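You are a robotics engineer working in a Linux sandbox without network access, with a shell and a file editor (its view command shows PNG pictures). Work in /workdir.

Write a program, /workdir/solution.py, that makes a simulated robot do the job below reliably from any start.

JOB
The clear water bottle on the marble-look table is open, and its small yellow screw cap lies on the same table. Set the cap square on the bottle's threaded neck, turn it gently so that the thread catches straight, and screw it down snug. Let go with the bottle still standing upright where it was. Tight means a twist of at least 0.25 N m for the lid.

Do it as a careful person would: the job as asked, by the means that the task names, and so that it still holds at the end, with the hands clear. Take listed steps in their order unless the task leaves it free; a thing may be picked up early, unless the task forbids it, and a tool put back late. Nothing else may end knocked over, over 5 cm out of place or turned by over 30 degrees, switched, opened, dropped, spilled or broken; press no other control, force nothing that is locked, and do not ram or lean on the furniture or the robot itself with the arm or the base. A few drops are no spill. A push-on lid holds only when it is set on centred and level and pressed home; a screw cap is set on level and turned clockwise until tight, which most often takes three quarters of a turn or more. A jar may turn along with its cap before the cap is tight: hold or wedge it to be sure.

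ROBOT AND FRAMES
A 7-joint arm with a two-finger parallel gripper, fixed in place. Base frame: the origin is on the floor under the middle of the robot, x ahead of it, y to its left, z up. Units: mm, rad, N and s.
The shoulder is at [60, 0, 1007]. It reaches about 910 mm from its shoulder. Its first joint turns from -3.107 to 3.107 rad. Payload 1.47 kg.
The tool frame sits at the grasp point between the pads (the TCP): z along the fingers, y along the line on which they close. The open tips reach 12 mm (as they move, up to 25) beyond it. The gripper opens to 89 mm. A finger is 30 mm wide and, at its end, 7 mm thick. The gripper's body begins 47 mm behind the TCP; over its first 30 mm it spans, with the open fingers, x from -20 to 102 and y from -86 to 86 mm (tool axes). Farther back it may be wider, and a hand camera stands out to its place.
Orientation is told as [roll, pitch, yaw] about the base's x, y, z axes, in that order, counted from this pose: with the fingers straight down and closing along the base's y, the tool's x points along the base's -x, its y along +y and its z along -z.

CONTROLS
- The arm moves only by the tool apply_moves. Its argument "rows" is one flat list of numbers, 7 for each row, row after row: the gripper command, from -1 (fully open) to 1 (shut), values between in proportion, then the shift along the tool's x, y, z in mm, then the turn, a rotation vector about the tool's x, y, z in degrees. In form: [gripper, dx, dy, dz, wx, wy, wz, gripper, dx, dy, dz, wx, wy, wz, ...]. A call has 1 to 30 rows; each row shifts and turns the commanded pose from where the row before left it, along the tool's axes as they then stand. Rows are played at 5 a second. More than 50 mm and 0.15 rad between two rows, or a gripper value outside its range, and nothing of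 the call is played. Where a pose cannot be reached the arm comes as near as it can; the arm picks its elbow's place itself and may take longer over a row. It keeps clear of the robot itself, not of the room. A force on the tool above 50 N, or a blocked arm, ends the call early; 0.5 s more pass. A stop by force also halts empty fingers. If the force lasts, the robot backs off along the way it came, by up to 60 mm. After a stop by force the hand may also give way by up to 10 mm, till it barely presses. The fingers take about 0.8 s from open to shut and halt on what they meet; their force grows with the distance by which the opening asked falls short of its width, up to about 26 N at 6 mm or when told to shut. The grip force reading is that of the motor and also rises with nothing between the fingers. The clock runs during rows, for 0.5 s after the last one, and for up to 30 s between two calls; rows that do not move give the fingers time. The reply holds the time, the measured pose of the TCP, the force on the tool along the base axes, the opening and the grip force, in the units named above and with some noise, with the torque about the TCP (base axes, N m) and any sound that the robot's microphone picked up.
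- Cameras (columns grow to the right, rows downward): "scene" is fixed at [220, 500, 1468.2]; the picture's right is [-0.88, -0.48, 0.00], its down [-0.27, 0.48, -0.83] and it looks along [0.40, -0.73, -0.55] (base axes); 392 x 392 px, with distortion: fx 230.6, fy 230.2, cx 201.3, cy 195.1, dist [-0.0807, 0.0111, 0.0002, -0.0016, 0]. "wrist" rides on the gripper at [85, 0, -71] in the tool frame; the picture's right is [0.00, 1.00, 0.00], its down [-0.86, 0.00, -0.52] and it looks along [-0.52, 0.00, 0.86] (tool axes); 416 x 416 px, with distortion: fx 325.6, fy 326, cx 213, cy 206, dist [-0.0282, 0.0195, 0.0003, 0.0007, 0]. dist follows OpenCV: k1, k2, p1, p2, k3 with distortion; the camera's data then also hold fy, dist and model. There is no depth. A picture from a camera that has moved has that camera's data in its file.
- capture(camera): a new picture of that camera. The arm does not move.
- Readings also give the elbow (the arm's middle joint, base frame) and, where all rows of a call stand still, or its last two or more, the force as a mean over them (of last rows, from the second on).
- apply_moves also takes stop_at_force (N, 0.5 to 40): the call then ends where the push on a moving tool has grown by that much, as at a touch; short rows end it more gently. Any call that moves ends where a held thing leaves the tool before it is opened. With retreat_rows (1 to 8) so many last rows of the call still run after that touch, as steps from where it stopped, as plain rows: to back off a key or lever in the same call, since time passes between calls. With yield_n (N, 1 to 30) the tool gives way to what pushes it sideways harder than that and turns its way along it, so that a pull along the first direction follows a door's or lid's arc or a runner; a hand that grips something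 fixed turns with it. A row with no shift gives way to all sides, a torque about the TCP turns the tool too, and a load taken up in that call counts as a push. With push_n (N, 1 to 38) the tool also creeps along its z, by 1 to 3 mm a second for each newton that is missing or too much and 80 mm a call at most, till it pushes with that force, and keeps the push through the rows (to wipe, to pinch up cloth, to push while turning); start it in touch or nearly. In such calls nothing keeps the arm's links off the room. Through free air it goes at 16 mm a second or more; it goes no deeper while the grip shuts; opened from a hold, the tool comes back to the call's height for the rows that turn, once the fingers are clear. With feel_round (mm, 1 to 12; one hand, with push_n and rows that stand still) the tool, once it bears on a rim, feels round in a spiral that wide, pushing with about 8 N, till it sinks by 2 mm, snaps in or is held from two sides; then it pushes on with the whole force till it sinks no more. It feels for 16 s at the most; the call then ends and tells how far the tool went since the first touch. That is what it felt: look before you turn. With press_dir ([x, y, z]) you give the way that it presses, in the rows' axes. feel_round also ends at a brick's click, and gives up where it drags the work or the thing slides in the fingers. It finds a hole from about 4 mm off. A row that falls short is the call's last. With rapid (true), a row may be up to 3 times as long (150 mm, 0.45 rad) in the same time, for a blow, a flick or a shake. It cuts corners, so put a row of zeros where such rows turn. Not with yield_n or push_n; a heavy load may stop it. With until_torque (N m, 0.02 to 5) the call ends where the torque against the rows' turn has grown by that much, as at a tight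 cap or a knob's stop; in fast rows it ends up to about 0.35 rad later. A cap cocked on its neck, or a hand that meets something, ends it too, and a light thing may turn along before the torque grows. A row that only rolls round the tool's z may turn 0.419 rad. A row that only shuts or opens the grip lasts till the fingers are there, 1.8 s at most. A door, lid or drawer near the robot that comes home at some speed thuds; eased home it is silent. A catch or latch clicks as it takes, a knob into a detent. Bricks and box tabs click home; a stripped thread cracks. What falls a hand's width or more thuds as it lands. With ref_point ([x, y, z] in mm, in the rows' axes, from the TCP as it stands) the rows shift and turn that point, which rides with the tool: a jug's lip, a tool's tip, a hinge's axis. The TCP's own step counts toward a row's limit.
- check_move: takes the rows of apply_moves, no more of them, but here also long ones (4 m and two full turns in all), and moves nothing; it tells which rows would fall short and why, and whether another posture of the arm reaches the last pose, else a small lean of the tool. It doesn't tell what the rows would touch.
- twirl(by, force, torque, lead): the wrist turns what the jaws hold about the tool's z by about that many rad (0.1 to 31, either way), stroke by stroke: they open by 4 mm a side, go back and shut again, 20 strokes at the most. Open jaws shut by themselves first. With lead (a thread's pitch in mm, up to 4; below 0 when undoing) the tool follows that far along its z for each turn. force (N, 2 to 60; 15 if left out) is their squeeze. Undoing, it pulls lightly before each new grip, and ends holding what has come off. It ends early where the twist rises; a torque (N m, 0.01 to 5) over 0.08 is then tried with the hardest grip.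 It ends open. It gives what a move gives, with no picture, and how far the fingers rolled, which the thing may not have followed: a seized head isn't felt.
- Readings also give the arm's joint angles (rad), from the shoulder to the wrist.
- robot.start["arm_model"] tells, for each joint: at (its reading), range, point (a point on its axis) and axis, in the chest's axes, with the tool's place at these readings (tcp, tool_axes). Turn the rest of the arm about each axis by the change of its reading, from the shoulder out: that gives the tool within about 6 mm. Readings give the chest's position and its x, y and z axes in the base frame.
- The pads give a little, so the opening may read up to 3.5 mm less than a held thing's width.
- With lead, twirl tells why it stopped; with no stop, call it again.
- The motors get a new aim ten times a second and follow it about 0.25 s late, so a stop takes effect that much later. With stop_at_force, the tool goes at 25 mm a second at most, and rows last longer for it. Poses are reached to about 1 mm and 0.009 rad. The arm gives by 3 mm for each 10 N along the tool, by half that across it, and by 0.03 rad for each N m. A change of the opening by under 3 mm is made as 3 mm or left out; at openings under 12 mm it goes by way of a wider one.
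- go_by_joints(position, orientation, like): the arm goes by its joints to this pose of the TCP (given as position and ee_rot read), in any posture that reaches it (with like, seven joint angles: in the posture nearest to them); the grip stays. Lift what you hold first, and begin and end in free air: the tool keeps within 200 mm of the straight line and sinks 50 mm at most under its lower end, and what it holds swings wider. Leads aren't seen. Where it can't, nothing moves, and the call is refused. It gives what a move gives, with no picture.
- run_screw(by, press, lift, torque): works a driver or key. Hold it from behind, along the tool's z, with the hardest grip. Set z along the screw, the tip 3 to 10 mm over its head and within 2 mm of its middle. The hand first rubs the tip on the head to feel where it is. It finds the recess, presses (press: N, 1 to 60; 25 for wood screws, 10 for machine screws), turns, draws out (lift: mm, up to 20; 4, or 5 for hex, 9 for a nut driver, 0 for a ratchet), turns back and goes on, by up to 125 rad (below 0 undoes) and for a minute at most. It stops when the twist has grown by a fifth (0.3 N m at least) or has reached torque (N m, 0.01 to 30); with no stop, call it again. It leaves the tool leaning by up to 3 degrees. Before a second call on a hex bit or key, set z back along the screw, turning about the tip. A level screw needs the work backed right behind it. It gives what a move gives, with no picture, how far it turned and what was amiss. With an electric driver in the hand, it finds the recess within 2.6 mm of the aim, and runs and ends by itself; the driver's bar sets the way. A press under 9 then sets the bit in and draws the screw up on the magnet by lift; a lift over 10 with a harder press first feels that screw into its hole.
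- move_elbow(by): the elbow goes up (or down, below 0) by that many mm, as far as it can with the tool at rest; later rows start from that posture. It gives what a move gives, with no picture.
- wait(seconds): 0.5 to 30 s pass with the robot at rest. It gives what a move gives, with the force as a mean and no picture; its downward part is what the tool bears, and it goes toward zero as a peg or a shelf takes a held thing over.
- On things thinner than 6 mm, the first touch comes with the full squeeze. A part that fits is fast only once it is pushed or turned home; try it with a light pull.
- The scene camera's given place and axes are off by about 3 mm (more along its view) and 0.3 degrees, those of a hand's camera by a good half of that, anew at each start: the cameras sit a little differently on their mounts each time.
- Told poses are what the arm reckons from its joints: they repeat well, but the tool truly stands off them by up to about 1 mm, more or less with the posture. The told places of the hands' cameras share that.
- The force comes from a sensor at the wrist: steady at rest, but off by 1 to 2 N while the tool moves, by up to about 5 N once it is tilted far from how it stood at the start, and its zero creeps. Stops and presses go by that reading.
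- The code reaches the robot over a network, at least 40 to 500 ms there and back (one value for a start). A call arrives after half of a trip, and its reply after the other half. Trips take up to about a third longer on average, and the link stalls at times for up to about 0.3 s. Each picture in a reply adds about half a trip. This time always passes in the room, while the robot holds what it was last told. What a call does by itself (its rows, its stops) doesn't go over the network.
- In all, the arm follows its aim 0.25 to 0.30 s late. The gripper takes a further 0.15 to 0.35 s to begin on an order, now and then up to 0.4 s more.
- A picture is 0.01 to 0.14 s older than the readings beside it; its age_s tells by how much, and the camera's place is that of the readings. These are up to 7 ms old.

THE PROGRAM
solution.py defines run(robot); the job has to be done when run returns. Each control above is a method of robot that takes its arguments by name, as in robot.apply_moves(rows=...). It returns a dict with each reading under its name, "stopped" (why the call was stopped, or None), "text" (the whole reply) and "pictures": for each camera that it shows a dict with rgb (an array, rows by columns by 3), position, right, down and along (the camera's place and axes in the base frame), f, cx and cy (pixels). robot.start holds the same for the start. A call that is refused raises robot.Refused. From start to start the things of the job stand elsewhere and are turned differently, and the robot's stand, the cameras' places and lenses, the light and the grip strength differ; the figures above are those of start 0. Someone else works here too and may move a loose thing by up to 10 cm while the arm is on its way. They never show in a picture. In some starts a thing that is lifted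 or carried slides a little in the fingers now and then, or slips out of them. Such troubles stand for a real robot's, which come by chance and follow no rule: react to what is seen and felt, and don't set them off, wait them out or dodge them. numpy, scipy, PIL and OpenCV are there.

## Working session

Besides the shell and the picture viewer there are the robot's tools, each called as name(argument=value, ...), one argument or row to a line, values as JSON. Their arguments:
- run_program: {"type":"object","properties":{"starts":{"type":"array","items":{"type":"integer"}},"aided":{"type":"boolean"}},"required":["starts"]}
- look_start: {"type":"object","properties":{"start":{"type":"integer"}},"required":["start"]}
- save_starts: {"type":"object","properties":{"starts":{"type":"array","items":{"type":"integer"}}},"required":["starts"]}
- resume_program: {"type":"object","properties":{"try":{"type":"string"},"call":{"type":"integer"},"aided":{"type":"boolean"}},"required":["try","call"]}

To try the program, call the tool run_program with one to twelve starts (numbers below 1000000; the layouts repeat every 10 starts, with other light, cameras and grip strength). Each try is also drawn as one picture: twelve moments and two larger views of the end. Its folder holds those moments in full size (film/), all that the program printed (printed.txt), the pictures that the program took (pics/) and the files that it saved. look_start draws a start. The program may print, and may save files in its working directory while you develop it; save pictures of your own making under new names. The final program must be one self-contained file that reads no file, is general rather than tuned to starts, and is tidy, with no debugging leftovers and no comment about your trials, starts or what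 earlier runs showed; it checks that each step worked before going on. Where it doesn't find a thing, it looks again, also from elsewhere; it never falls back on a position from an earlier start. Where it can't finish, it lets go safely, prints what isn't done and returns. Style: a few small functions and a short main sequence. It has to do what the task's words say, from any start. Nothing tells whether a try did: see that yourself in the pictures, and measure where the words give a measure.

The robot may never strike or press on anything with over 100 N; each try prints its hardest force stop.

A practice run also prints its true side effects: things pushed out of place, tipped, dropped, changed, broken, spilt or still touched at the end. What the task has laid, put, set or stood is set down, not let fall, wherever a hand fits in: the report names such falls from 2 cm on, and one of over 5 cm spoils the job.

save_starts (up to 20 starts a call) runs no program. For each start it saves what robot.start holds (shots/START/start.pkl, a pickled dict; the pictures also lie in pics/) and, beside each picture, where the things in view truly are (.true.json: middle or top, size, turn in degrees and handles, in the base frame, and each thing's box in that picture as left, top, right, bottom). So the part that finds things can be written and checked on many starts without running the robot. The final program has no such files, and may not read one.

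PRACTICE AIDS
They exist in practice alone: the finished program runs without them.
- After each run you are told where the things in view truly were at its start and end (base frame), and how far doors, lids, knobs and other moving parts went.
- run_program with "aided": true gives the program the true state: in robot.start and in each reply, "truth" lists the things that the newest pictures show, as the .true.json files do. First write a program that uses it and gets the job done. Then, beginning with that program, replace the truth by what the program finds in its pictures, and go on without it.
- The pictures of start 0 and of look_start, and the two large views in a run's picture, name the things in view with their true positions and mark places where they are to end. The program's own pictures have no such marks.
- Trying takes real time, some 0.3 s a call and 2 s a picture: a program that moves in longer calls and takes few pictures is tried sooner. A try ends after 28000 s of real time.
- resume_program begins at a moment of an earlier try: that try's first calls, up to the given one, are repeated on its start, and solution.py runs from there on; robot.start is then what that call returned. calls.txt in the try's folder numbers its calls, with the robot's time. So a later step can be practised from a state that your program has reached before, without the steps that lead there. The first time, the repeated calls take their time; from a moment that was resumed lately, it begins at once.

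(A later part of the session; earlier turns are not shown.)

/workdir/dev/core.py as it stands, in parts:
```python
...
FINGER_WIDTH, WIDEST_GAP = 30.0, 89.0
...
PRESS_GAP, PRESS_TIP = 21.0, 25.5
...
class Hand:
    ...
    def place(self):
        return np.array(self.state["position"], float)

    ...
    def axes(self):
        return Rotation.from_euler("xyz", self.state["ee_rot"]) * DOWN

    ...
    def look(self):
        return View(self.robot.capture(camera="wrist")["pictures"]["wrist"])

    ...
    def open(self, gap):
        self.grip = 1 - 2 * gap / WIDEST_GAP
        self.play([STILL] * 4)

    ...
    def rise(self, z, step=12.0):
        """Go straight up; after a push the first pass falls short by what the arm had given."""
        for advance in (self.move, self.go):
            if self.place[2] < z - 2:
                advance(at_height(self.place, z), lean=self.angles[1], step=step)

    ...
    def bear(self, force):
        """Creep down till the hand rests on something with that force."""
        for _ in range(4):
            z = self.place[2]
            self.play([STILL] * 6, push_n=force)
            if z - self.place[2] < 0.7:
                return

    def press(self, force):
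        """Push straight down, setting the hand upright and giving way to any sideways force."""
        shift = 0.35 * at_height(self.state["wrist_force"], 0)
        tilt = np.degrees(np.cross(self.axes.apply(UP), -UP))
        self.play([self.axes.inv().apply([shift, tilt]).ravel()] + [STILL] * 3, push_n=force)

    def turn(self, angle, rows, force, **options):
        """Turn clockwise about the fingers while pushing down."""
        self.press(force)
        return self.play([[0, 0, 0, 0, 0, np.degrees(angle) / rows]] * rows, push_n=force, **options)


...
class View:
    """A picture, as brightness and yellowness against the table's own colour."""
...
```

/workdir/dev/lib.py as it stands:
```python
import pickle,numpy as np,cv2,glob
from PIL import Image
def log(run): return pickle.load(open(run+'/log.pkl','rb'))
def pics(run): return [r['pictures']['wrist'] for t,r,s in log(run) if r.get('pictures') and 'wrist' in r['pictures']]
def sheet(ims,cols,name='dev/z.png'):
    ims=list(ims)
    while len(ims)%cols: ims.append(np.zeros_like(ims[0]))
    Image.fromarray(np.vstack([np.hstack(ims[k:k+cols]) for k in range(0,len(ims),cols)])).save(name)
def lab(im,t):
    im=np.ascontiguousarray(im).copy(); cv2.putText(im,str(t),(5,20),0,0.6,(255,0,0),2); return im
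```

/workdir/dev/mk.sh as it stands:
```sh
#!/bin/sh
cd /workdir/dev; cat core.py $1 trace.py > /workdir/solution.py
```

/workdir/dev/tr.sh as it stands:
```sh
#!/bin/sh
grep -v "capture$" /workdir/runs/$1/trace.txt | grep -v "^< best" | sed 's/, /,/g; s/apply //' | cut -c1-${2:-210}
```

```bash
cd /workdir; for r in 008_start2 009_start2 010_start2 011_start2; do echo "== $r"; tail -n 32 runs/$r/solution.py | cut -c1-170; cut -c1-230 runs/$r/printed.txt | tail -n 40; done 2>&1 | head -230
```

```text
== 008_start2
def grip_for(w): return 1-2*w/89.
def truth(r,name): return [t for t in r['truth'] if t['name']==name][0]
def cop(r):
    F=np.array(r['wrist_force']);T=np.array(r['wrist_torque']);h=(r['position'][2]-880)/1000
    N=F[2]+5
    return np.round(1000*np.array([-(T[1]+h*F[0]),T[0]-h*F[1]])/N,1)
def row(a,shift=(0,0,0),turn=(0,0,0)):
    return [a.grip,*(a.R.T@np.array(shift,float)),*np.degrees(a.R.T@np.array(turn,float))]
def tilt(a):
    return np.cross(a.R[:,2],[0,0,-1.])
def run(robot):
    a=Arm(robot)
    a.grip=1
    for k in range(5):
        a.go([401,223,1126],step=15)
    a.tell=1
    a.play([[1,0,0,0,0,0,0]]*12,'seat',push_n=5)
    a.play([[1,0,0,0,0,0,7]]*15,'turn',push_n=8,until_torque=0.15)
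    a.play([[1,0,0,0,0,0,7]]*30,'turn',push_n=12,until_torque=0.06)
    a.play([[1,0,0,0,0,0,0]]*3,'rest')
    p0=a.pos
    print('rest',p0)
    def fix(gain=1):
        F=np.array(a.r['wrist_force']); F[2]=0
        return row(a,F/6.7*gain,tilt(a)*gain)
    for push in [15,25,34,34,34]:
        a.play([fix()]+[[1,0,0,0,0,0,0]]*4,'press',push_n=push)
        print('      cop',cop(a.r))
    for k in range(10):
        a.play([fix(0.6)]+[[1,0,0,0,0,0,1.5]]*2,'turn',push_n=34)
        print('      cop',cop(a.r))
    a.save()
      cop [-11.4 -16.9]
12 press 53.9 [400.3, 222.8, 1110.3] [-0.01, 0.002, 1.95] F [-0.9, 1.3, 33.8] T [-0.04, 0.17, 0.05] w 31.2 27.5 mean force: [-0.92, 1.41, 33.39] 
       [('water', [401.0, 223.0, 986.0], 180.0, 0), ('lid', [401.0, 223.0, 1090.0], 168.0, 0)]
      cop [ 1.  -8.7]
13 press 55.9 [400.8, 222.6, 1110.4] [-0.005, -0.002, 1.953] F [1.7, 1.3, 33.6] T [-0.06, 0.05, 0.1] w 31.2 27.8 mean force: [1.56, 1.41, 33.85] 
       [('water', [401.0, 223.0, 986.0], 180.0, 0), ('lid', [401.0, 223.0, 1090.0], 167.0, 0)]
      cop [-11.4  -9.3]
14 press 57.8 [400.9, 222.7, 1110.4] [0.0, -0.002, 1.948] F [-1.7, 0.8, 33.5] T [0.1, -0.02, 0.09] w 31.2 27.5 mean force: [-0.65, 0.89, 33.84] 
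       [('water', [401.0, 223.0, 986.0], 180.0, 0), ('lid', [401.0, 223.0, 1090.0], 167.0, 0)]
      cop [10.7 -2.2]
15 turn 59.4 [400.8, 222.7, 1110.3] [0.0, 0.004, 1.901] F [1.8, 1.0, 33.4] T [0.17, 0.07, 0.16] w 31.2 27.9  
       [('water', [401.0, 223.0, 986.0], 180.0, 0), ('lid', [401.0, 223.0, 1090.0], 164.0, 0)]
      cop [-12.6  -1.6]
16 turn 61.0 [401.0, 222.8, 1110.2] [0.0, 0.0, 1.852] F [0.9, 1.1, 33.4] T [-0.04, -0.08, 0.2] w 31.2 27.4  
       [('water', [401.0, 223.0, 986.0], 179.0, 0), ('lid', [401.0, 223.0, 1090.0], 162.0, 0)]
      cop [-3.3 -7.6]
17 turn 62.6 [401.2, 222.9, 1110.1] [0.002, 0.0, 1.798] F [-1.4, 1.4, 33.3] T [0.01, -0.07, 0.22] w 31.2 27.8  
       [('water', [401.0, 223.0, 986.0], 178.0, 0), ('lid', [401.0, 223.0, 1090.0], 159.0, 0)]
      cop [10.2 -8.1]
18 turn 64.2 [401.2, 222.8, 1110.0] [0.0, 0.002, 1.75] F [1.8, 0.7, 33.8] T [0.16, 0.0, 0.23] w 31.2 28.3  
       [('water', [401.0, 223.0, 986.0], 178.0, 0), ('lid', [401.0, 223.0, 1090.0], 156.0, 0)]
      cop [-10.7  -0. ]
19 turn 65.7 [400.8, 222.5, 1109.9] [-0.002, 0.0, 1.695] F [0.5, -1.8, 32.8] T [-0.08, 0.01, 0.25] w 31.2 27.8  
       [('water', [401.0, 223.0, 986.0], 176.0, 0), ('lid', [401.0, 223.0, 1090.0], 153.0, 0)]
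      cop [-3.3  8.8]
20 turn 67.3 [401.0, 222.9, 1109.9] [0.0, -0.002, 1.646] F [-1.2, 1.0, 35.3] T [0.01, -0.09, 0.27] w 31.2 27.8  
       [('water', [401.0, 224.0, 986.0], 173.0, 0), ('lid', [401.0, 224.0, 1090.0], 151.0, 0)]
      cop [ 9.1 -5.5]
21 turn 68.9 [400.6, 222.5, 1109.7] [-0.002, 0.0, 1.588] F [2.0, 1.1, 34.5] T [0.0, 0.11, 0.23] w 31.2 27.8  
       [('water', [401.0, 223.0, 986.0], 170.0, 0), ('lid', [401.0, 223.0, 1090.0], 147.0, 0)]
      cop [-14.4  -6.4]
22 turn 70.5 [401.0, 223.3, 1109.6] [0.004, 0.002, 1.541] F [-1.3, 2.1, 33.9] T [0.03, -0.08, 0.23] w 31.2 27.8  
       [('water', [401.0, 224.0, 986.0], 167.0, 0), ('lid', [401.0, 224.0, 1090.0], 145.0, 0)]
      cop [  9.7 -11.6]
23 turn 72.1 [400.8, 222.5, 1109.5] [-0.001, 0.0, 1.488] F [1.6, 0.5, 33.8] T [-0.06, 0.06, 0.21] w 31.2 28.1  
       [('water', [401.0, 223.0, 986.0], 165.0, 0), ('lid', [401.0, 223.0, 1090.0], 142.0, 0)]
      cop [-11.   -4.5]
24 turn 73.6 [400.7, 222.7, 1109.5] [0.0, 0.0, 1.433] F [-0.5, -1.9, 34.1] T [-0.04, 0.07, 0.26] w 31.2 28.1  
       [('water', [401.0, 223.0, 986.0], 162.0, 0), ('lid', [401.0, 223.0, 1090.0], 139.0, 0)]
      cop [ 1.1 10.1]
== 009_start2
    return np.round(1000*np.array([-(T[1]+h*F[0]),T[0]-h*F[1]])/N,1)
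def row(a,shift=(0,0,0),turn=(0,0,0)):
    return [a.grip,*(a.R.T@np.array(shift,float)),*np.degrees(a.R.T@np.array(turn,float))]
def tilt(a):
    return np.cross(a.R[:,2],[0,0,-1.])
def run(robot):
    a=Arm(robot)
    a.tell=1
    p0=a.pos
    a.grip=grip_for(55)
    a.play([[a.grip,0,0,0,0,0,0]]*3,'open')
    a.go(p0+[0,0,22],step=10)
    a.grip=grip_for(16)
    a.play([[a.grip,0,0,0,0,0,0]]*5,'narrow')
    a.look()
    Z=[a.grip,0,0,0,0,0,0]
    a.play([Z]*10,'press',push_n=8)
    a.play([Z]*8,'press',push_n=38)
    print('      cop',cop(a.r))
    a.play([row(a,(0,0,0),tilt(a))]+[Z]*4,'press',push_n=38)
    print('      cop',cop(a.r))
    a.look()
    a.play([[a.grip,0,0,0,0,0,2]]*10,'turn',push_n=38)
    print('      cop',cop(a.r))
    a.play([[a.grip,0,0,0.5,0,0,0]]*4+[Z]*2,'down')
    a.play([[a.grip,0,0,0,0,0,2]]*4,'turn')
    print('      cop',cop(a.r))
    a.play([[a.grip,0,0,0,0,0,2]]*4,'turn')
    print('      cop',cop(a.r))
    a.play([[a.grip,0,0,-3,0,0,0]]*8,'up')
    a.look()
    a.save()
0 start 48.0 [400.5, 223.0, 1110.7] [0.01, 0.002, 1.945] F [-0.2, 0.0, 0.2] T [-0.06, 0.11, 0.0] w 31.2 28.3 mean force: [-0.22, 0.03, 0.21] 
1 open 49.9 [400.4, 223.0, 1110.7] [0.002, 0.005, 1.944] F [0.0, -0.2, -0.3] T [0.02, 0.0, -0.01] w 54.4 0.0 mean force: [-0.07, -0.11, -0.15] 
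       [('water', [401.0, 223.0, 986.0], -180.0, 0), ('lid', [401.0, 223.0, 1090.0], 168.0, 0)]
   aim [ 400.5  223.  1132.7] 1.944
2 go 51.5 [400.4, 222.8, 1132.9] [0.007, -0.003, 1.944] F [0.1, 0.1, -0.3] T [0.0, 0.01, 0.0] w 54.4 0.1  
       [('water', [401.0, 223.0, 986.0], -180.0, 0), ('lid', [401.0, 223.0, 1090.0], 168.0, 0)]
3 narrow 54.1 [400.4, 222.9, 1132.8] [0.007, -0.005, 1.944] F [0.1, 0.2, -0.3] T [-0.02, 0.02, 0.0] w 15.6 0.0 mean force: [0.03, 0.14, -0.31] 
       [('water', [401.0, 223.0, 986.0], -180.0, 0), ('lid', [401.0, 223.0, 1090.0], 168.0, 0)]
       [('water', [401.0, 223.0, 986.0], -180.0, 0), ('lid', [401.0, 223.0, 1090.0], 168.0, 0)]
5 press 57.8 [400.7, 222.3, 1121.4] [0.002, -0.003, 1.946] F [-0.2, 0.3, 8.2] T [0.0, 0.0, -0.01] w 15.6 0.1 mean force: [-0.02, -0.04, 5.46] 
       [('water', [401.0, 223.0, 986.0], -180.0, 0), ('lid', [401.0, 223.0, 1090.0], 168.0, 0)]
6 press 60.4 [399.8, 222.2, 1121.1] [-0.016, -0.002, 1.946] F [-2.1, 1.3, 38.2] T [0.04, 0.06, -0.01] w 16.8 3.5 mean force: [-2.01, 0.83, 32.85] 
       [('water', [401.0, 223.0, 986.0], -180.0, 0), ('lid', [401.0, 223.0, 1090.0], 168.0, 0)]
      cop [10.3 -6.3]
7 press 62.3 [400.2, 222.5, 1121.2] [-0.005, 0.004, 1.946] F [-1.2, 1.6, 38.4] T [0.15, 0.04, -0.05] w 16.8 3.2 mean force: [-1.06, 1.66, 38.05] 
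       [('water', [401.0, 223.0, 986.0], -180.0, 0), ('lid', [401.0, 223.0, 1090.0], 168.0, 0)]
      cop [ 5.7 -5.4]
       [('water', [401.0, 223.0, 986.0], -180.0, 0), ('lid', [401.0, 223.0, 1090.0], 168.0, 0)]
9 turn 66.0 [400.7, 222.1, 1120.9] [-0.005, 0.005, 1.611] F [1.0, 2.0, 38.4] T [0.15, -0.11, 0.31] w 16.8 3.5  
       [('water', [401.0, 223.0, 986.0], 175.0, 0), ('lid', [401.0, 223.0, 1090.0], 149.0, 0)]
      cop [-3.  -7.6]
10 down 68.1 [400.4, 222.1, 1120.9] [-0.011, 0.003, 1.609] F [0.7, 1.6, 40.1] T [0.13, -0.11, 0.27] w 16.8 3.4 mean force: [0.75, 1.47, 40.12] 
       [('water', [401.0, 223.0, 986.0], 175.0, 0), ('lid', [401.0, 223.0, 1090.0], 149.0, 0)]
11 turn 71.0 [398.7, 221.3, 1119.9] [0.002, 0.0, 1.463] F [-3.7, -0.9, 39.9] T [0.03, 0.2, 0.04] w 14.4 4.5  
       [('water', [402.0, 222.0, 986.0], 168.0, 0), ('lid', [402.0, 222.0, 1090.0], 141.0, 0)]
      cop [15.3  5.5]
12 turn 72.7 [400.1, 222.5, 1120.2] [-0.003, 0.004, 1.33] F [-1.7, 2.1, 40.8] T [0.17, 0.09, 0.28] w 14.4 4.6  
       [('water', [403.0, 223.0, 986.0], 160.0, 0), ('lid', [403.0, 223.0, 1090.0], 133.0, 0)]
      cop [ 7.  -7.3]
13 up 75.4 [400.2, 222.9, 1123.2] [0.016, 0.012, 1.32] F [-0.1, -0.1, 0.0] T [0.02, -0.02, 0.0] w 12.8 0.1 stopped in row 8: the held thing left the tool; the commanded pose is now the measured one STOP stopped in row 8: the held 
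       [('water', [403.0, 223.0, 987.0], 160.0, 0), ('lid', [403.0, 223.0, 1090.0], 133.0, 0)]
       [('water', [403.0, 223.0, 986.0], 160.0, 0), ('lid', [403.0, 223.0, 1090.0], 133.0, 0)]
== 010_start2
        print('   aim',np.round(p,1),round(s.yaw+dyaw,3))
        return s.play(s.rows(p,dyaw,step,R1=R1),tag,**kw)
    def look(s,cam='wrist',tag='look'):
        return s.keep(tag,s.robot.capture(camera=cam))
    def save(s):
        pickle.dump(s.log,open('log.pkl','wb'))

def grip_for(w): return 1-2*w/89.
def truth(r,name): return [t for t in r['truth'] if t['name']==name][0]
def cop(r):
    F=np.array(r['wrist_force']);T=np.array(r['wrist_torque']);h=(r['position'][2]-880)/1000
    N=F[2]+5
    return np.round(1000*np.array([-(T[1]+h*F[0]),T[0]-h*F[1]])/N,1)
def row(a,shift=(0,0,0),turn=(0,0,0)):
    return [a.grip,*(a.R.T@np.array(shift,float)),*np.degrees(a.R.T@np.array(turn,float))]
def tilt(a):
    return np.cross(a.R[:,2],[0,0,-1.])
def run(robot):
    a=Arm(robot)
    a.grip=1
    Z=[1,0,0,0,0,0,0]
    for off in [(0,0),(1,0),(0,-1.5),(-2,0),(0,2.5),(3,0),(0,-4)]:
        a.tell=0
        print('OFFSET',off)
        a.go([401+off[0],223+off[1],1124],step=10)
        a.tell=1
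        a.play([Z]*12,'seat',push_n=4)
        a.tell=0
        a.play([[1,0,0,-3,0,0,0]]*5,'up')
    a.tell=1
    a.look()
    a.save()
2 seat 28.5 [401.7, 222.7, 1120.4] [-0.002, 0.006, -0.002] F [-0.6, -0.5, 4.2] T [0.04, 0.07, 0.01] w 31.2 27.6 mean force: [-0.51, -0.39, 3.52] 
       [('water', [401.0, 223.0, 987.0], -176.0, 0), ('lid', [402.0, 222.0, 1100.0], 56.0, 0)]
3 up 30.5 [401.2, 222.7, 1134.3] [-0.003, 0.007, -0.002] F [0.1, -0.2, -0.2] T [0.04, 0.0, 0.0] w 31.2 28.2  
OFFSET (1, 0)
   aim [ 402.  223. 1124.] -0.002
4 go 31.8 [401.8, 222.5, 1123.8] [-0.004, -0.002, -0.002] F [0.1, -0.1, 0.0] T [0.01, 0.01, 0.0] w 31.2 28.0  
5 seat 35.2 [402.1, 222.8, 1120.5] [-0.004, -0.003, -0.002] F [0.1, -0.3, 3.7] T [0.01, 0.07, 0.01] w 31.2 27.9 mean force: [0.08, -0.26, 3.1] 
       [('water', [401.0, 223.0, 986.0], -176.0, 0), ('lid', [403.0, 223.0, 1100.0], 56.0, 1)]
6 up 37.2 [401.8, 222.8, 1132.6] [-0.005, -0.002, -0.002] F [0.0, 0.1, -0.3] T [-0.03, 0.0, 0.0] w 31.2 27.9  
OFFSET (0, -1.5)
   aim [ 401.   221.5 1124. ] -0.002
7 go 38.4 [400.7, 221.0, 1124.4] [0.006, -0.002, -0.002] F [0.1, 0.1, -0.1] T [-0.02, 0.02, 0.01] w 31.2 28.6  
8 seat 41.8 [401.2, 221.4, 1120.6] [0.006, -0.002, -0.002] F [-0.5, -0.4, 4.1] T [0.0, 0.1, 0.0] w 31.2 27.7 mean force: [-0.41, -0.34, 3.23] 
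       [('water', [401.0, 223.0, 987.0], -176.0, 0), ('lid', [402.0, 222.0, 1100.0], 56.0, 0)]
9 up 43.8 [400.6, 221.6, 1134.0] [0.004, -0.002, -0.002] F [0.2, -0.2, -0.1] T [0.03, 0.03, -0.01] w 31.2 28.2  
OFFSET (-2, 0)
   aim [ 399.  223. 1124.] -0.002
10 go 45.1 [399.5, 222.5, 1123.9] [0.004, -0.002, -0.002] F [-0.1, -0.2, -0.1] T [0.03, -0.01, 0.01] w 31.2 28.2  
11 seat 48.5 [399.8, 222.9, 1113.9] [0.004, -0.002, -0.002] F [0.3, 0.0, 4.2] T [-0.06, 0.11, 0.0] w 31.2 28.4 mean force: [0.23, 0.1, 2.31] 
       [('water', [400.0, 223.0, 987.0], -176.0, 0), ('lid', [400.0, 223.0, 1093.0], 56.0, 0)]
12 up 50.5 [399.4, 222.4, 1127.2] [0.003, 0.002, -0.002] F [0.0, -0.1, -0.2] T [0.02, 0.0, 0.0] w 31.2 28.2  
OFFSET (0, 2.5)
   aim [ 401.   225.5 1124. ] -0.002
13 go 51.6 [400.4, 225.6, 1123.9] [0.003, 0.002, -0.002] F [0.1, 0.1, -0.2] T [-0.01, 0.01, 0.0] w 31.2 27.9  
14 seat 55.0 [400.7, 226.1, 1120.4] [0.002, 0.0, -0.002] F [-0.9, 0.0, 3.9] T [-0.07, 0.05, -0.01] w 31.2 28.0 mean force: [-0.79, -0.12, 3.28] 
       [('water', [401.0, 224.0, 986.0], -176.0, 0), ('lid', [401.0, 226.0, 1100.0], 56.0, 0)]
15 up 57.0 [401.0, 226.1, 1134.1] [0.003, 0.0, -0.002] F [0.0, 0.0, -0.1] T [-0.01, 0.01, 0.0] w 31.2 28.4  
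OFFSET (3, 0)
   aim [ 404.  223. 1124.] -0.002
16 go 58.3 [403.8, 222.4, 1123.9] [-0.005, 0.002, 0.0] F [-0.2, -0.1, 0.0] T [0.0, -0.03, 0.0] w 31.2 27.5  
17 seat 61.7 [404.1, 222.6, 1120.3] [-0.003, 0.0, 0.0] F [-0.6, -0.4, 4.4] T [0.07, 0.05, 0.02] w 31.2 28.0 mean force: [-0.55, -0.22, 3.43] 
       [('water', [401.0, 224.0, 987.0], -176.0, 0), ('lid', [405.0, 222.0, 1100.0], 56.0, 0)]
18 up 63.7 [404.0, 222.6, 1133.5] [-0.005, 0.002, -0.002] F [0.1, 0.0, -0.3] T [0.01, 0.02, 0.0] w 31.2 27.7  
OFFSET (0, -4)
   aim [ 401.  219. 1124.] -0.002
19 go 65.0 [401.4, 219.2, 1123.8] [0.004, 0.002, -0.002] F [-0.1, -0.1, -0.2] T [0.02, -0.03, -0.01] w 31.2 28.2  
20 seat 68.5 [400.9, 219.5, 1120.4] [0.004, 0.0, -0.002] F [-0.8, -0.2, 3.9] T [0.01, 0.06, 0.01] w 31.2 27.8 mean force: [-0.59, -0.17, 3.26] 
       [('water', [401.0, 224.0, 987.0], -176.0, 0), ('lid', [401.0, 220.0, 1099.0], 56.0, 0)]
21 up 70.5 [400.5, 218.6, 1132.8] [0.004, 0.002, -0.002] F [0.1, 0.0, -0.2] T [0.0, 0.01, 0.0] w 31.2 27.8  
       [('water', [401.0, 224.0, 986.0], -176.0, 0), ('lid', [401.0, 219.0, 1112.0], 56.0, 0)]
== 011_start2
        p=np.array(p,float)
        print('   aim',np.round(p,1),round(s.yaw+dyaw,3))
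        return s.play(s.rows(p,dyaw,step,R1=R1),tag,**kw)
    def look(s,cam='wrist',tag='look'):
        return s.keep(tag,s.robot.capture(camera=cam))
    def save(s):
        pickle.dump(s.log,open('log.pkl','wb'))

def grip_for(w): return 1-2*w/89.
def truth(r,name): return [t for t in r['truth'] if t['name']==name][0]
def cop(r):
    F=np.array(r['wrist_force']);T=np.array(r['wrist_torque']);h=(r['position'][2]-880)/1000
    N=F[2]+5
    return np.round(1000*np.array([-(T[1]+h*F[0]),T[0]-h*F[1]])/N,1)
def row(a,shift=(0,0,0),turn=(0,0,0)):
    return [a.grip,*(a.R.T@np.array(shift,float)),*np.degrees(a.R.T@np.array(turn,float))]
def tilt(a):
    return np.cross(a.R[:,2],[0,0,-1.])
```

```bash
cd /workdir/dev; cat rel.py; cat > x4.py <<'E'

def run(robot):
    hand = Hand(robot)
    hand.grip = 1 - 2 * PRESS_GAP / WIDEST_GAP
    hand.rise(hand.place[2] + 6, step=3)
    hand.open(0)
    hand.open(0)
    hand.look()
    hand.bear(5)
    hand.press(20)
    hand.press(38)
    for k in range(8):
        hand.press(38)
        hand.turn(0.25, 8, 38)
    for force in (15, 5, 1):
        hand.press(force)
    hand.rise(hand.place[2] + 10, step=3)
E
./mk.sh x4.py
```

```text
import pickle,glob,numpy as np,os,sys
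for d in sys.argv[1:]:
    if not os.path.exists(d+'/log.pkl'): continue
    l=pickle.load(open(d+'/log.pkl','rb'))
    out=[]; b0=None
    for n,r,last in l:
        T={t['name']:t for t in r.get('truth') or []}
        if 'lid' in T and 'water bottle' in T:
            c,b=T['lid'],T['water bottle']
            if b0 is None and abs(c['centre'][2]-1093)<=1 and np.hypot(*np.subtract(c['centre'],b['centre'])[:2])<3: b0=b['yaw']; r0=c['yaw']-b['yaw']
            if b0 is not None:
                v=(int((r0-(c['yaw']-b['yaw'])+20)%360-20),int((b0-b['yaw']+180)%360-180))
                if not out or max(abs(v[0]-out[-1][0]),abs(v[1]-out[-1][1]))>1: out.append(v)
    print(d[5:],out)
```

resume_program(
  try="035_start43",
  call=62,
  aided=true,
)

```text
start 43: the program ran to its end; ended at 181 s after 37 calls; force stops 0; side effects: none; picture: runs/036_start43/film.png
truly, at the start (base frame, mm): water bottle middle [542.0, 268.0, 986.0], turned 168.0 degrees
truly, at the end (base frame, mm): water bottle middle [541.0, 267.0, 986.0], turned 92.0 degrees; lid middle [541.0, 267.0, 1090.0], turned -180.0 degrees; small parcel middle [820.0, 396.0, 927.0], turned -47.0 degrees; white backing paper middle [506.0, 575.0, 884.0], its own corners [[433.0, 580.0, 885.0], [501.0, 503.0, 897.0], [579.0, 570.0, 890.0], [511.0, 648.0, 884.0]], 100% lying open; fragile sticker middle [506.0, 575.0, 884.0], its own corners [[436.0, 579.0, 885.0], [501.0, 507.0, 897.0], [576.0, 570.0, 889.0], [511.0, 645.0, 883.0]], 100% lying open; white backing paper middle [496.0, 592.0, 883.0], its own corners [[423.0, 602.0, 886.0], [486.0, 520.0, 889.0], [568.0, 582.0, 886.0], [506.0, 665.0, 885.0]], 100% lying open; fragile sticker middle [496.0, 592.0, 883.0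], its own corners [[426.0, 602.0, 886.0], [486.0, 523.0, 888.0], [566.0, 583.0, 886.0], [505.0, 662.0, 885.0]], 100% lying open; white backing paper middle [503.0, 611.0, 883.0], its own corners [[433.0, 633.0, 885.0], [481.0, 541.0, 884.0], [573.0, 589.0, 886.0], [526.0, 681.0, 888.0]], 100% lying open; fragile sticker middle [503.0, 611.0, 883.0], its own corners [[436.0, 633.0, 885.0], [482.0, 544.0, 884.0], [570.0, 590.0, 886.0], [525.0, 678.0, 888.0]], 100% lying open; fragile sticker middle [498.0, 625.0, 883.0], its own corners [[429.0, 639.0, 886.0], [483.0, 555.0, 882.0], [567.0, 610.0, 885.0], [512.0, 693.0, 890.0]], 100% lying open; white backing paper middle [502.0, 640.0, 884.0], its own corners [[523.0, 709.0, 896.0], [432.0, 660.0, 891.0], [481.0, 569.0, 881.0], [572.0, 619.0, 887.0]], 100% lying open; fragile sticker middle [502.0, 640.0, 884.0], its own corners [[522.0, 706.0, 895.0], [435.0, 659.0, 890.0], [482.0, 572.0, 881.0], [569.0, 619.0, 887.0]], 100% lying open
```

```bash
cd /workdir; dev/tr.sh $(ls runs | tail -1) 190
```

```text
  1 4  t 124.4 [541.5,268.2,1123.9] [-0.001,-0.009,-2.232] j7 -0.342 F [-0.6,0.3,0.3] T [-0.05,-0.08,0.0] w 21.1 0.0 
        truth [('water',[541.0,268.0,986.0],165.0,0),('lid',[541.0,268.0,1090.0],-90.0,0)]
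  2 3  t 125.6 [541.3,268.5,1128.5] [-0.002,0.002,-2.232] j7 -0.344 F [-0.1,-0.4,0.3] T [0.06,-0.02,0.0] w 21.1 0.1 
  3 4  t 127.3 [541.3,268.5,1128.4] [-0.002,0.002,-2.232] j7 -0.344 F [-0.5,-0.5,0.3] T [0.07,-0.07,0.0] w 0.0 21.2 
  4 4  t 128.7 [541.3,268.5,1128.4] [-0.002,0.002,-2.232] j7 -0.344 F [-0.3,-0.4,0.2] T [0.06,-0.05,-0.01] w 0.0 21.4 
  6 6 {'push_n': 5} t 130.8 [541.6,268.3,1120.9] [0.002,0.007,-2.232] j7 -0.346 F [-0.3,-0.1,5.0] T [-0.03,-0.01,0.0] w 0.0 22.4 
  7 6 {'push_n': 5} t 132.6 [541.6,268.3,1120.9] [0.0,0.007,-2.232] j7 -0.346 F [-0.1,-0.3,5.1] T [0.03,0.02,-0.01] w 0.0 22.0 
  8 4 {'push_n': 20} t 133.9 [541.3,268.4,1120.6] [0.01,0.01,-2.234] j7 -0.342 F [-1.1,-0.9,18.9] T [-0.1,0.08,0.01] w 0.0 21.8 
  9 4 {'push_n': 38} t 135.3 [541.3,268.3,1120.4] [0.008,0.012,-2.234] j7 -0.344 F [-1.4,-0.6,36.5] T [-0.18,0.08,0.02] w 0.0 21.9 
  10 4 {'push_n': 38} t 136.7 [541.5,268.3,1120.4] [0.003,0.009,-2.234] j7 -0.342 F [0.3,-1.4,38.1] T [-0.09,0.01,0.05] w 0.0 22.1 
  11 4 {'push_n': 38} t 138.1 [541.6,268.4,1120.3] [-0.004,0.002,-2.234] j7 -0.344 F [0.2,0.2,38.0] T [0.03,-0.04,0.02] w 0.0 21.5 
  12 8 {'push_n': 38} t 140.2 [541.2,268.0,1120.2] [-0.002,0.004,-2.477] j7 -0.106 F [0.9,-0.6,37.7] T [-0.05,-0.06,0.21] w 0.0 22.1 
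        truth [('water',[541.0,268.0,986.0],164.0,0),('lid',[541.0,268.0,1090.0],-104.0,0)]
  13 4 {'push_n': 38} t 141.6 [541.2,268.0,1120.2] [-0.004,0.004,-2.477] j7 -0.106 F [0.1,0.1,38.1] T [-0.03,-0.05,0.16] w 0.0 22.2 
  14 4 {'push_n': 38} t 143.0 [541.3,268.1,1120.2] [0.001,0.0,-2.478] j7 -0.103 F [-0.4,0.2,38.1] T [0.0,-0.09,0.21] w 0.0 22.2 
        truth [('water',[541.0,268.0,986.0],163.0,0),('lid',[541.0,268.0,1090.0],-104.0,0)]
  15 8 {'push_n': 38} t 145.2 [541.2,269.2,1120.6] [0.002,-0.004,-2.725] j7 0.14 F [-1.3,0.4,37.5] T [0.02,-0.09,0.27] w 0.0 22.3 
        truth [('water',[541.0,269.0,986.0],157.0,0),('lid',[541.0,269.0,1090.0],-113.0,0)]
  16 4 {'push_n': 38} t 146.8 [541.1,269.2,1120.6] [0.002,0.0,-2.726] j7 0.141 F [1.9,1.2,38.4] T [0.04,-0.05,0.23] w 0.0 22.3 
  17 4 {'push_n': 38} t 148.1 [541.2,269.2,1120.6] [0.0,-0.003,-2.727] j7 0.141 F [-1.9,-0.3,38.5] T [0.05,-0.04,0.19] w 0.0 22.0 
  18 8 {'push_n': 38} t 150.3 [541.9,268.7,1120.3] [-0.002,0.002,-2.974] j7 0.382 F [0.0,0.2,36.7] T [-0.01,-0.1,0.31] w 0.0 22.4 
        truth [('water',[542.0,269.0,986.0],147.0,0),('lid',[542.0,269.0,1090.0],-124.0,0)]
  19 4 {'push_n': 38} t 151.7 [541.9,268.7,1120.3] [-0.003,0.002,-2.976] j7 0.382 F [-0.2,0.0,37.5] T [0.04,-0.05,0.28] w 0.0 22.1 
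  20 4 {'push_n': 38} t 153.1 [541.9,268.9,1120.3] [0.002,0.0,-2.976] j7 0.386 F [-0.3,0.0,38.6] T [-0.01,-0.04,0.25] w 0.0 22.1 
  21 8 {'push_n': 38} t 155.3 [542.1,268.7,1120.3] [0.004,0.0,3.061] j7 0.625 F [-0.6,-0.3,37.6] T [0.09,-0.09,0.32] w 0.0 22.0 
        truth [('water',[542.0,268.0,986.0],137.0,0),('lid',[542.0,268.0,1090.0],-134.0,0)]
  22 4 {'push_n': 38} t 156.6 [542.1,268.5,1120.3] [-0.004,0.0,3.06] j7 0.625 F [0.8,-0.5,37.5] T [0.07,-0.14,0.27] w 0.0 21.4 
  23 4 {'push_n': 38} t 158.0 [542.2,268.6,1120.3] [0.003,0.0,3.058] j7 0.628 F [-0.7,0.0,37.6] T [0.08,-0.08,0.24] w 0.0 21.9 
  24 8 {'push_n': 38} t 160.2 [542.1,268.2,1120.3] [0.002,0.0,2.815] j7 0.866 F [-0.5,0.1,37.2] T [-0.03,-0.06,0.3] w 0.0 21.4 
        truth [('water',[542.0,268.0,986.0],127.0,0),('lid',[542.0,268.0,1090.0],-144.0,0)]
  25 4 {'push_n': 38} t 161.6 [542.1,268.2,1120.2] [0.0,0.002,2.812] j7 0.867 F [1.4,-0.3,38.7] T [0.03,-0.04,0.26] w 0.0 22.3 
        truth [('water',[542.0,268.0,986.0],127.0,0),('lid',[542.0,268.0,1090.0],-145.0,0)]
  26 4 {'push_n': 38} t 163.0 [542.2,268.2,1120.2] [0.002,-0.004,2.812] j7 0.867 F [-0.7,0.1,38.4] T [-0.03,-0.11,0.23] w 0.0 21.7 
  27 8 {'push_n': 38} t 165.1 [542.4,267.8,1120.2] [0.003,-0.001,2.562] j7 1.11 F [1.0,-0.2,37.8] T [-0.02,-0.12,0.28] w 0.0 21.4 
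        truth [('water',[542.0,267.0,986.0],117.0,0),('lid',[542.0,267.0,1090.0],-155.0,0)]
  28 4 {'push_n': 38} t 166.5 [542.3,267.8,1120.2] [-0.002,0.0,2.562] j7 1.11 F [-0.7,0.0,38.3] T [0.04,-0.05,0.24] w 0.0 22.5 
  29 4 {'push_n': 38} t 167.9 [542.3,267.8,1120.2] [-0.002,0.0,2.56] j7 1.112 F [-0.7,0.1,37.9] T [0.03,-0.06,0.22] w 0.0 21.9 
  30 8 {'push_n': 38} t 170.1 [542.4,267.6,1120.2] [-0.004,0.0,2.309] j7 1.356 F [0.8,0.0,38.3] T [0.07,-0.12,0.27] w 0.0 21.9 
        truth [('water',[542.0,267.0,986.0],104.0,0),('lid',[542.0,267.0,1090.0],-168.0,0)]
  31 4 {'push_n': 38} t 171.5 [542.6,267.7,1120.2] [0.005,0.0,2.309] j7 1.36 F [-0.2,0.9,37.1] T [0.06,-0.06,0.25] w 0.0 22.1 
  32 4 {'push_n': 38} t 172.9 [542.6,267.8,1120.2] [0.007,0.0,2.308] j7 1.361 F [-0.5,-0.9,37.4] T [0.01,-0.06,0.26] w 0.0 22.1 
  33 8 {'push_n': 38} t 175.0 [542.4,268.0,1120.2] [0.0,0.0,2.054] j7 1.607 F [0.5,0.2,38.3] T [0.02,-0.12,0.3] w 0.0 22.3 
        truth [('water',[541.0,267.0,986.0],93.0,0),('lid',[541.0,267.0,1090.0],-180.0,0)]
  34 4 {'push_n': 15} t 176.4 [543.1,268.4,1120.5] [0.025,0.0,2.051] j7 1.613 F [0.2,1.3,16.1] T [0.04,-0.16,0.02] w 0.0 21.9 
        truth [('water',[541.0,267.0,986.0],92.0,0),('lid',[541.0,267.0,1090.0],-180.0,0)]
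  35 4 {'push_n': 5} t 177.9 [542.9,268.2,1120.7] [0.014,-0.002,2.051] j7 1.611 F [-1.1,-0.3,5.4] T [0.02,-0.12,0.01] w 0.0 21.9 
  36 4 {'push_n': 1} t 179.3 [542.8,268.2,1120.9] [0.011,-0.002,2.051] j7 1.611 F [-0.1,0.2,1.2] T [0.02,-0.1,0.0] w 0.0 21.6 
        truth [('water',[541.0,267.0,987.0],92.0,0),('lid',[541.0,267.0,1090.0],-180.0,0)]
  37 5  t 180.8 [542.7,268.3,1130.7] [-0.002,0.002,2.051] j7 1.613 F [-0.6,-0.3,0.4] T [0.04,-0.1,-0.01] w 0.0 20.9 
        truth [('water',[541.0,267.0,986.0],92.0,0),('lid',[541.0,267.0,1090.0],-180.0,0)]
```

```bash
cd /workdir/dev; cat > p2.py <<'E'
from lib import *
from core import *
import os
# collect all wrist pictures with the loose cap on the table + truth
data=[]
for d in sorted(glob.glob('../runs/0[1-9]*')):
    if not os.path.exists(d+'/log.pkl'): continue
    try: l=log(d)
    except Exception as e: continue
    if len(l[0])!=3: continue
    lid=None
    for n,(tag,r,s) in enumerate(l):
        for t in r.get('truth') or []:
            if t['name']=='lid': lid=t
        if tag=='capture' and 'wrist' in r['pictures'] and lid is not None:
            data.append((d[8:],n,r['pictures']['wrist'],dict(lid),s['position'],s['grip_width'], any(t['name']=='lid' for t in r.get('truth') or [])))
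print(len(data))
pickle.dump(data,open('/tmp/capdata.pkl','wb'))
from collections import Counter
print(Counter((int(round(x[3]['tilt']/45)*45), x[3]['centre'][2]<900, int(round(x[4][2]/20)*20)) for x in data if x[3]['centre'][2]<900 and x[4][2]<1050))
print(data[0][3])
sel=[x for x in data if x[3]['centre'][2]<900 and x[3]['tilt']>45 and 990<x[4][2]<1010]
ims=[]
for x in sel:
    v=View(x[2]); c=np.array(x[3]['centre']); q=(c-v.eye)@v.axes.T; u=(v.middle+v.focal*q[:2]/q[2]).astype(int)
    im=np.pad(x[2]['rgb'],((60,60),(60,60),(0,0)))[u[1]+10:u[1]+110,u[0]+10:u[0]+110]
    ims.append(lab(cv2.resize(im,None,fx=3,fy=3,interpolation=cv2.INTER_CUBIC),x[0][-2:]+' %d %d'%(x[1],x[3]['yaw'])))
sheet(ims,6,'z.png')
E
python p2.py
```

```text
812
Counter({(0, True, 900): 57, (0, True, 1000): 56, (0, True, 940): 56, (180, True, 1000): 6, (90, True, 1000): 6, (180, True, 940): 3, (180, True, 900): 3, (0, True, 1020): 2, (0, True, 960): 2, (90, True, 940): 1, (90, True, 900): 1})
{'name': 'lid', 'centre': [672.0, 177.0, 886.0], 'size': [32.0, 32.0, 13.0], 'yaw': -45.0, 'tilt': 0, 'foot_top_z': [880.0, 893.0]}
```

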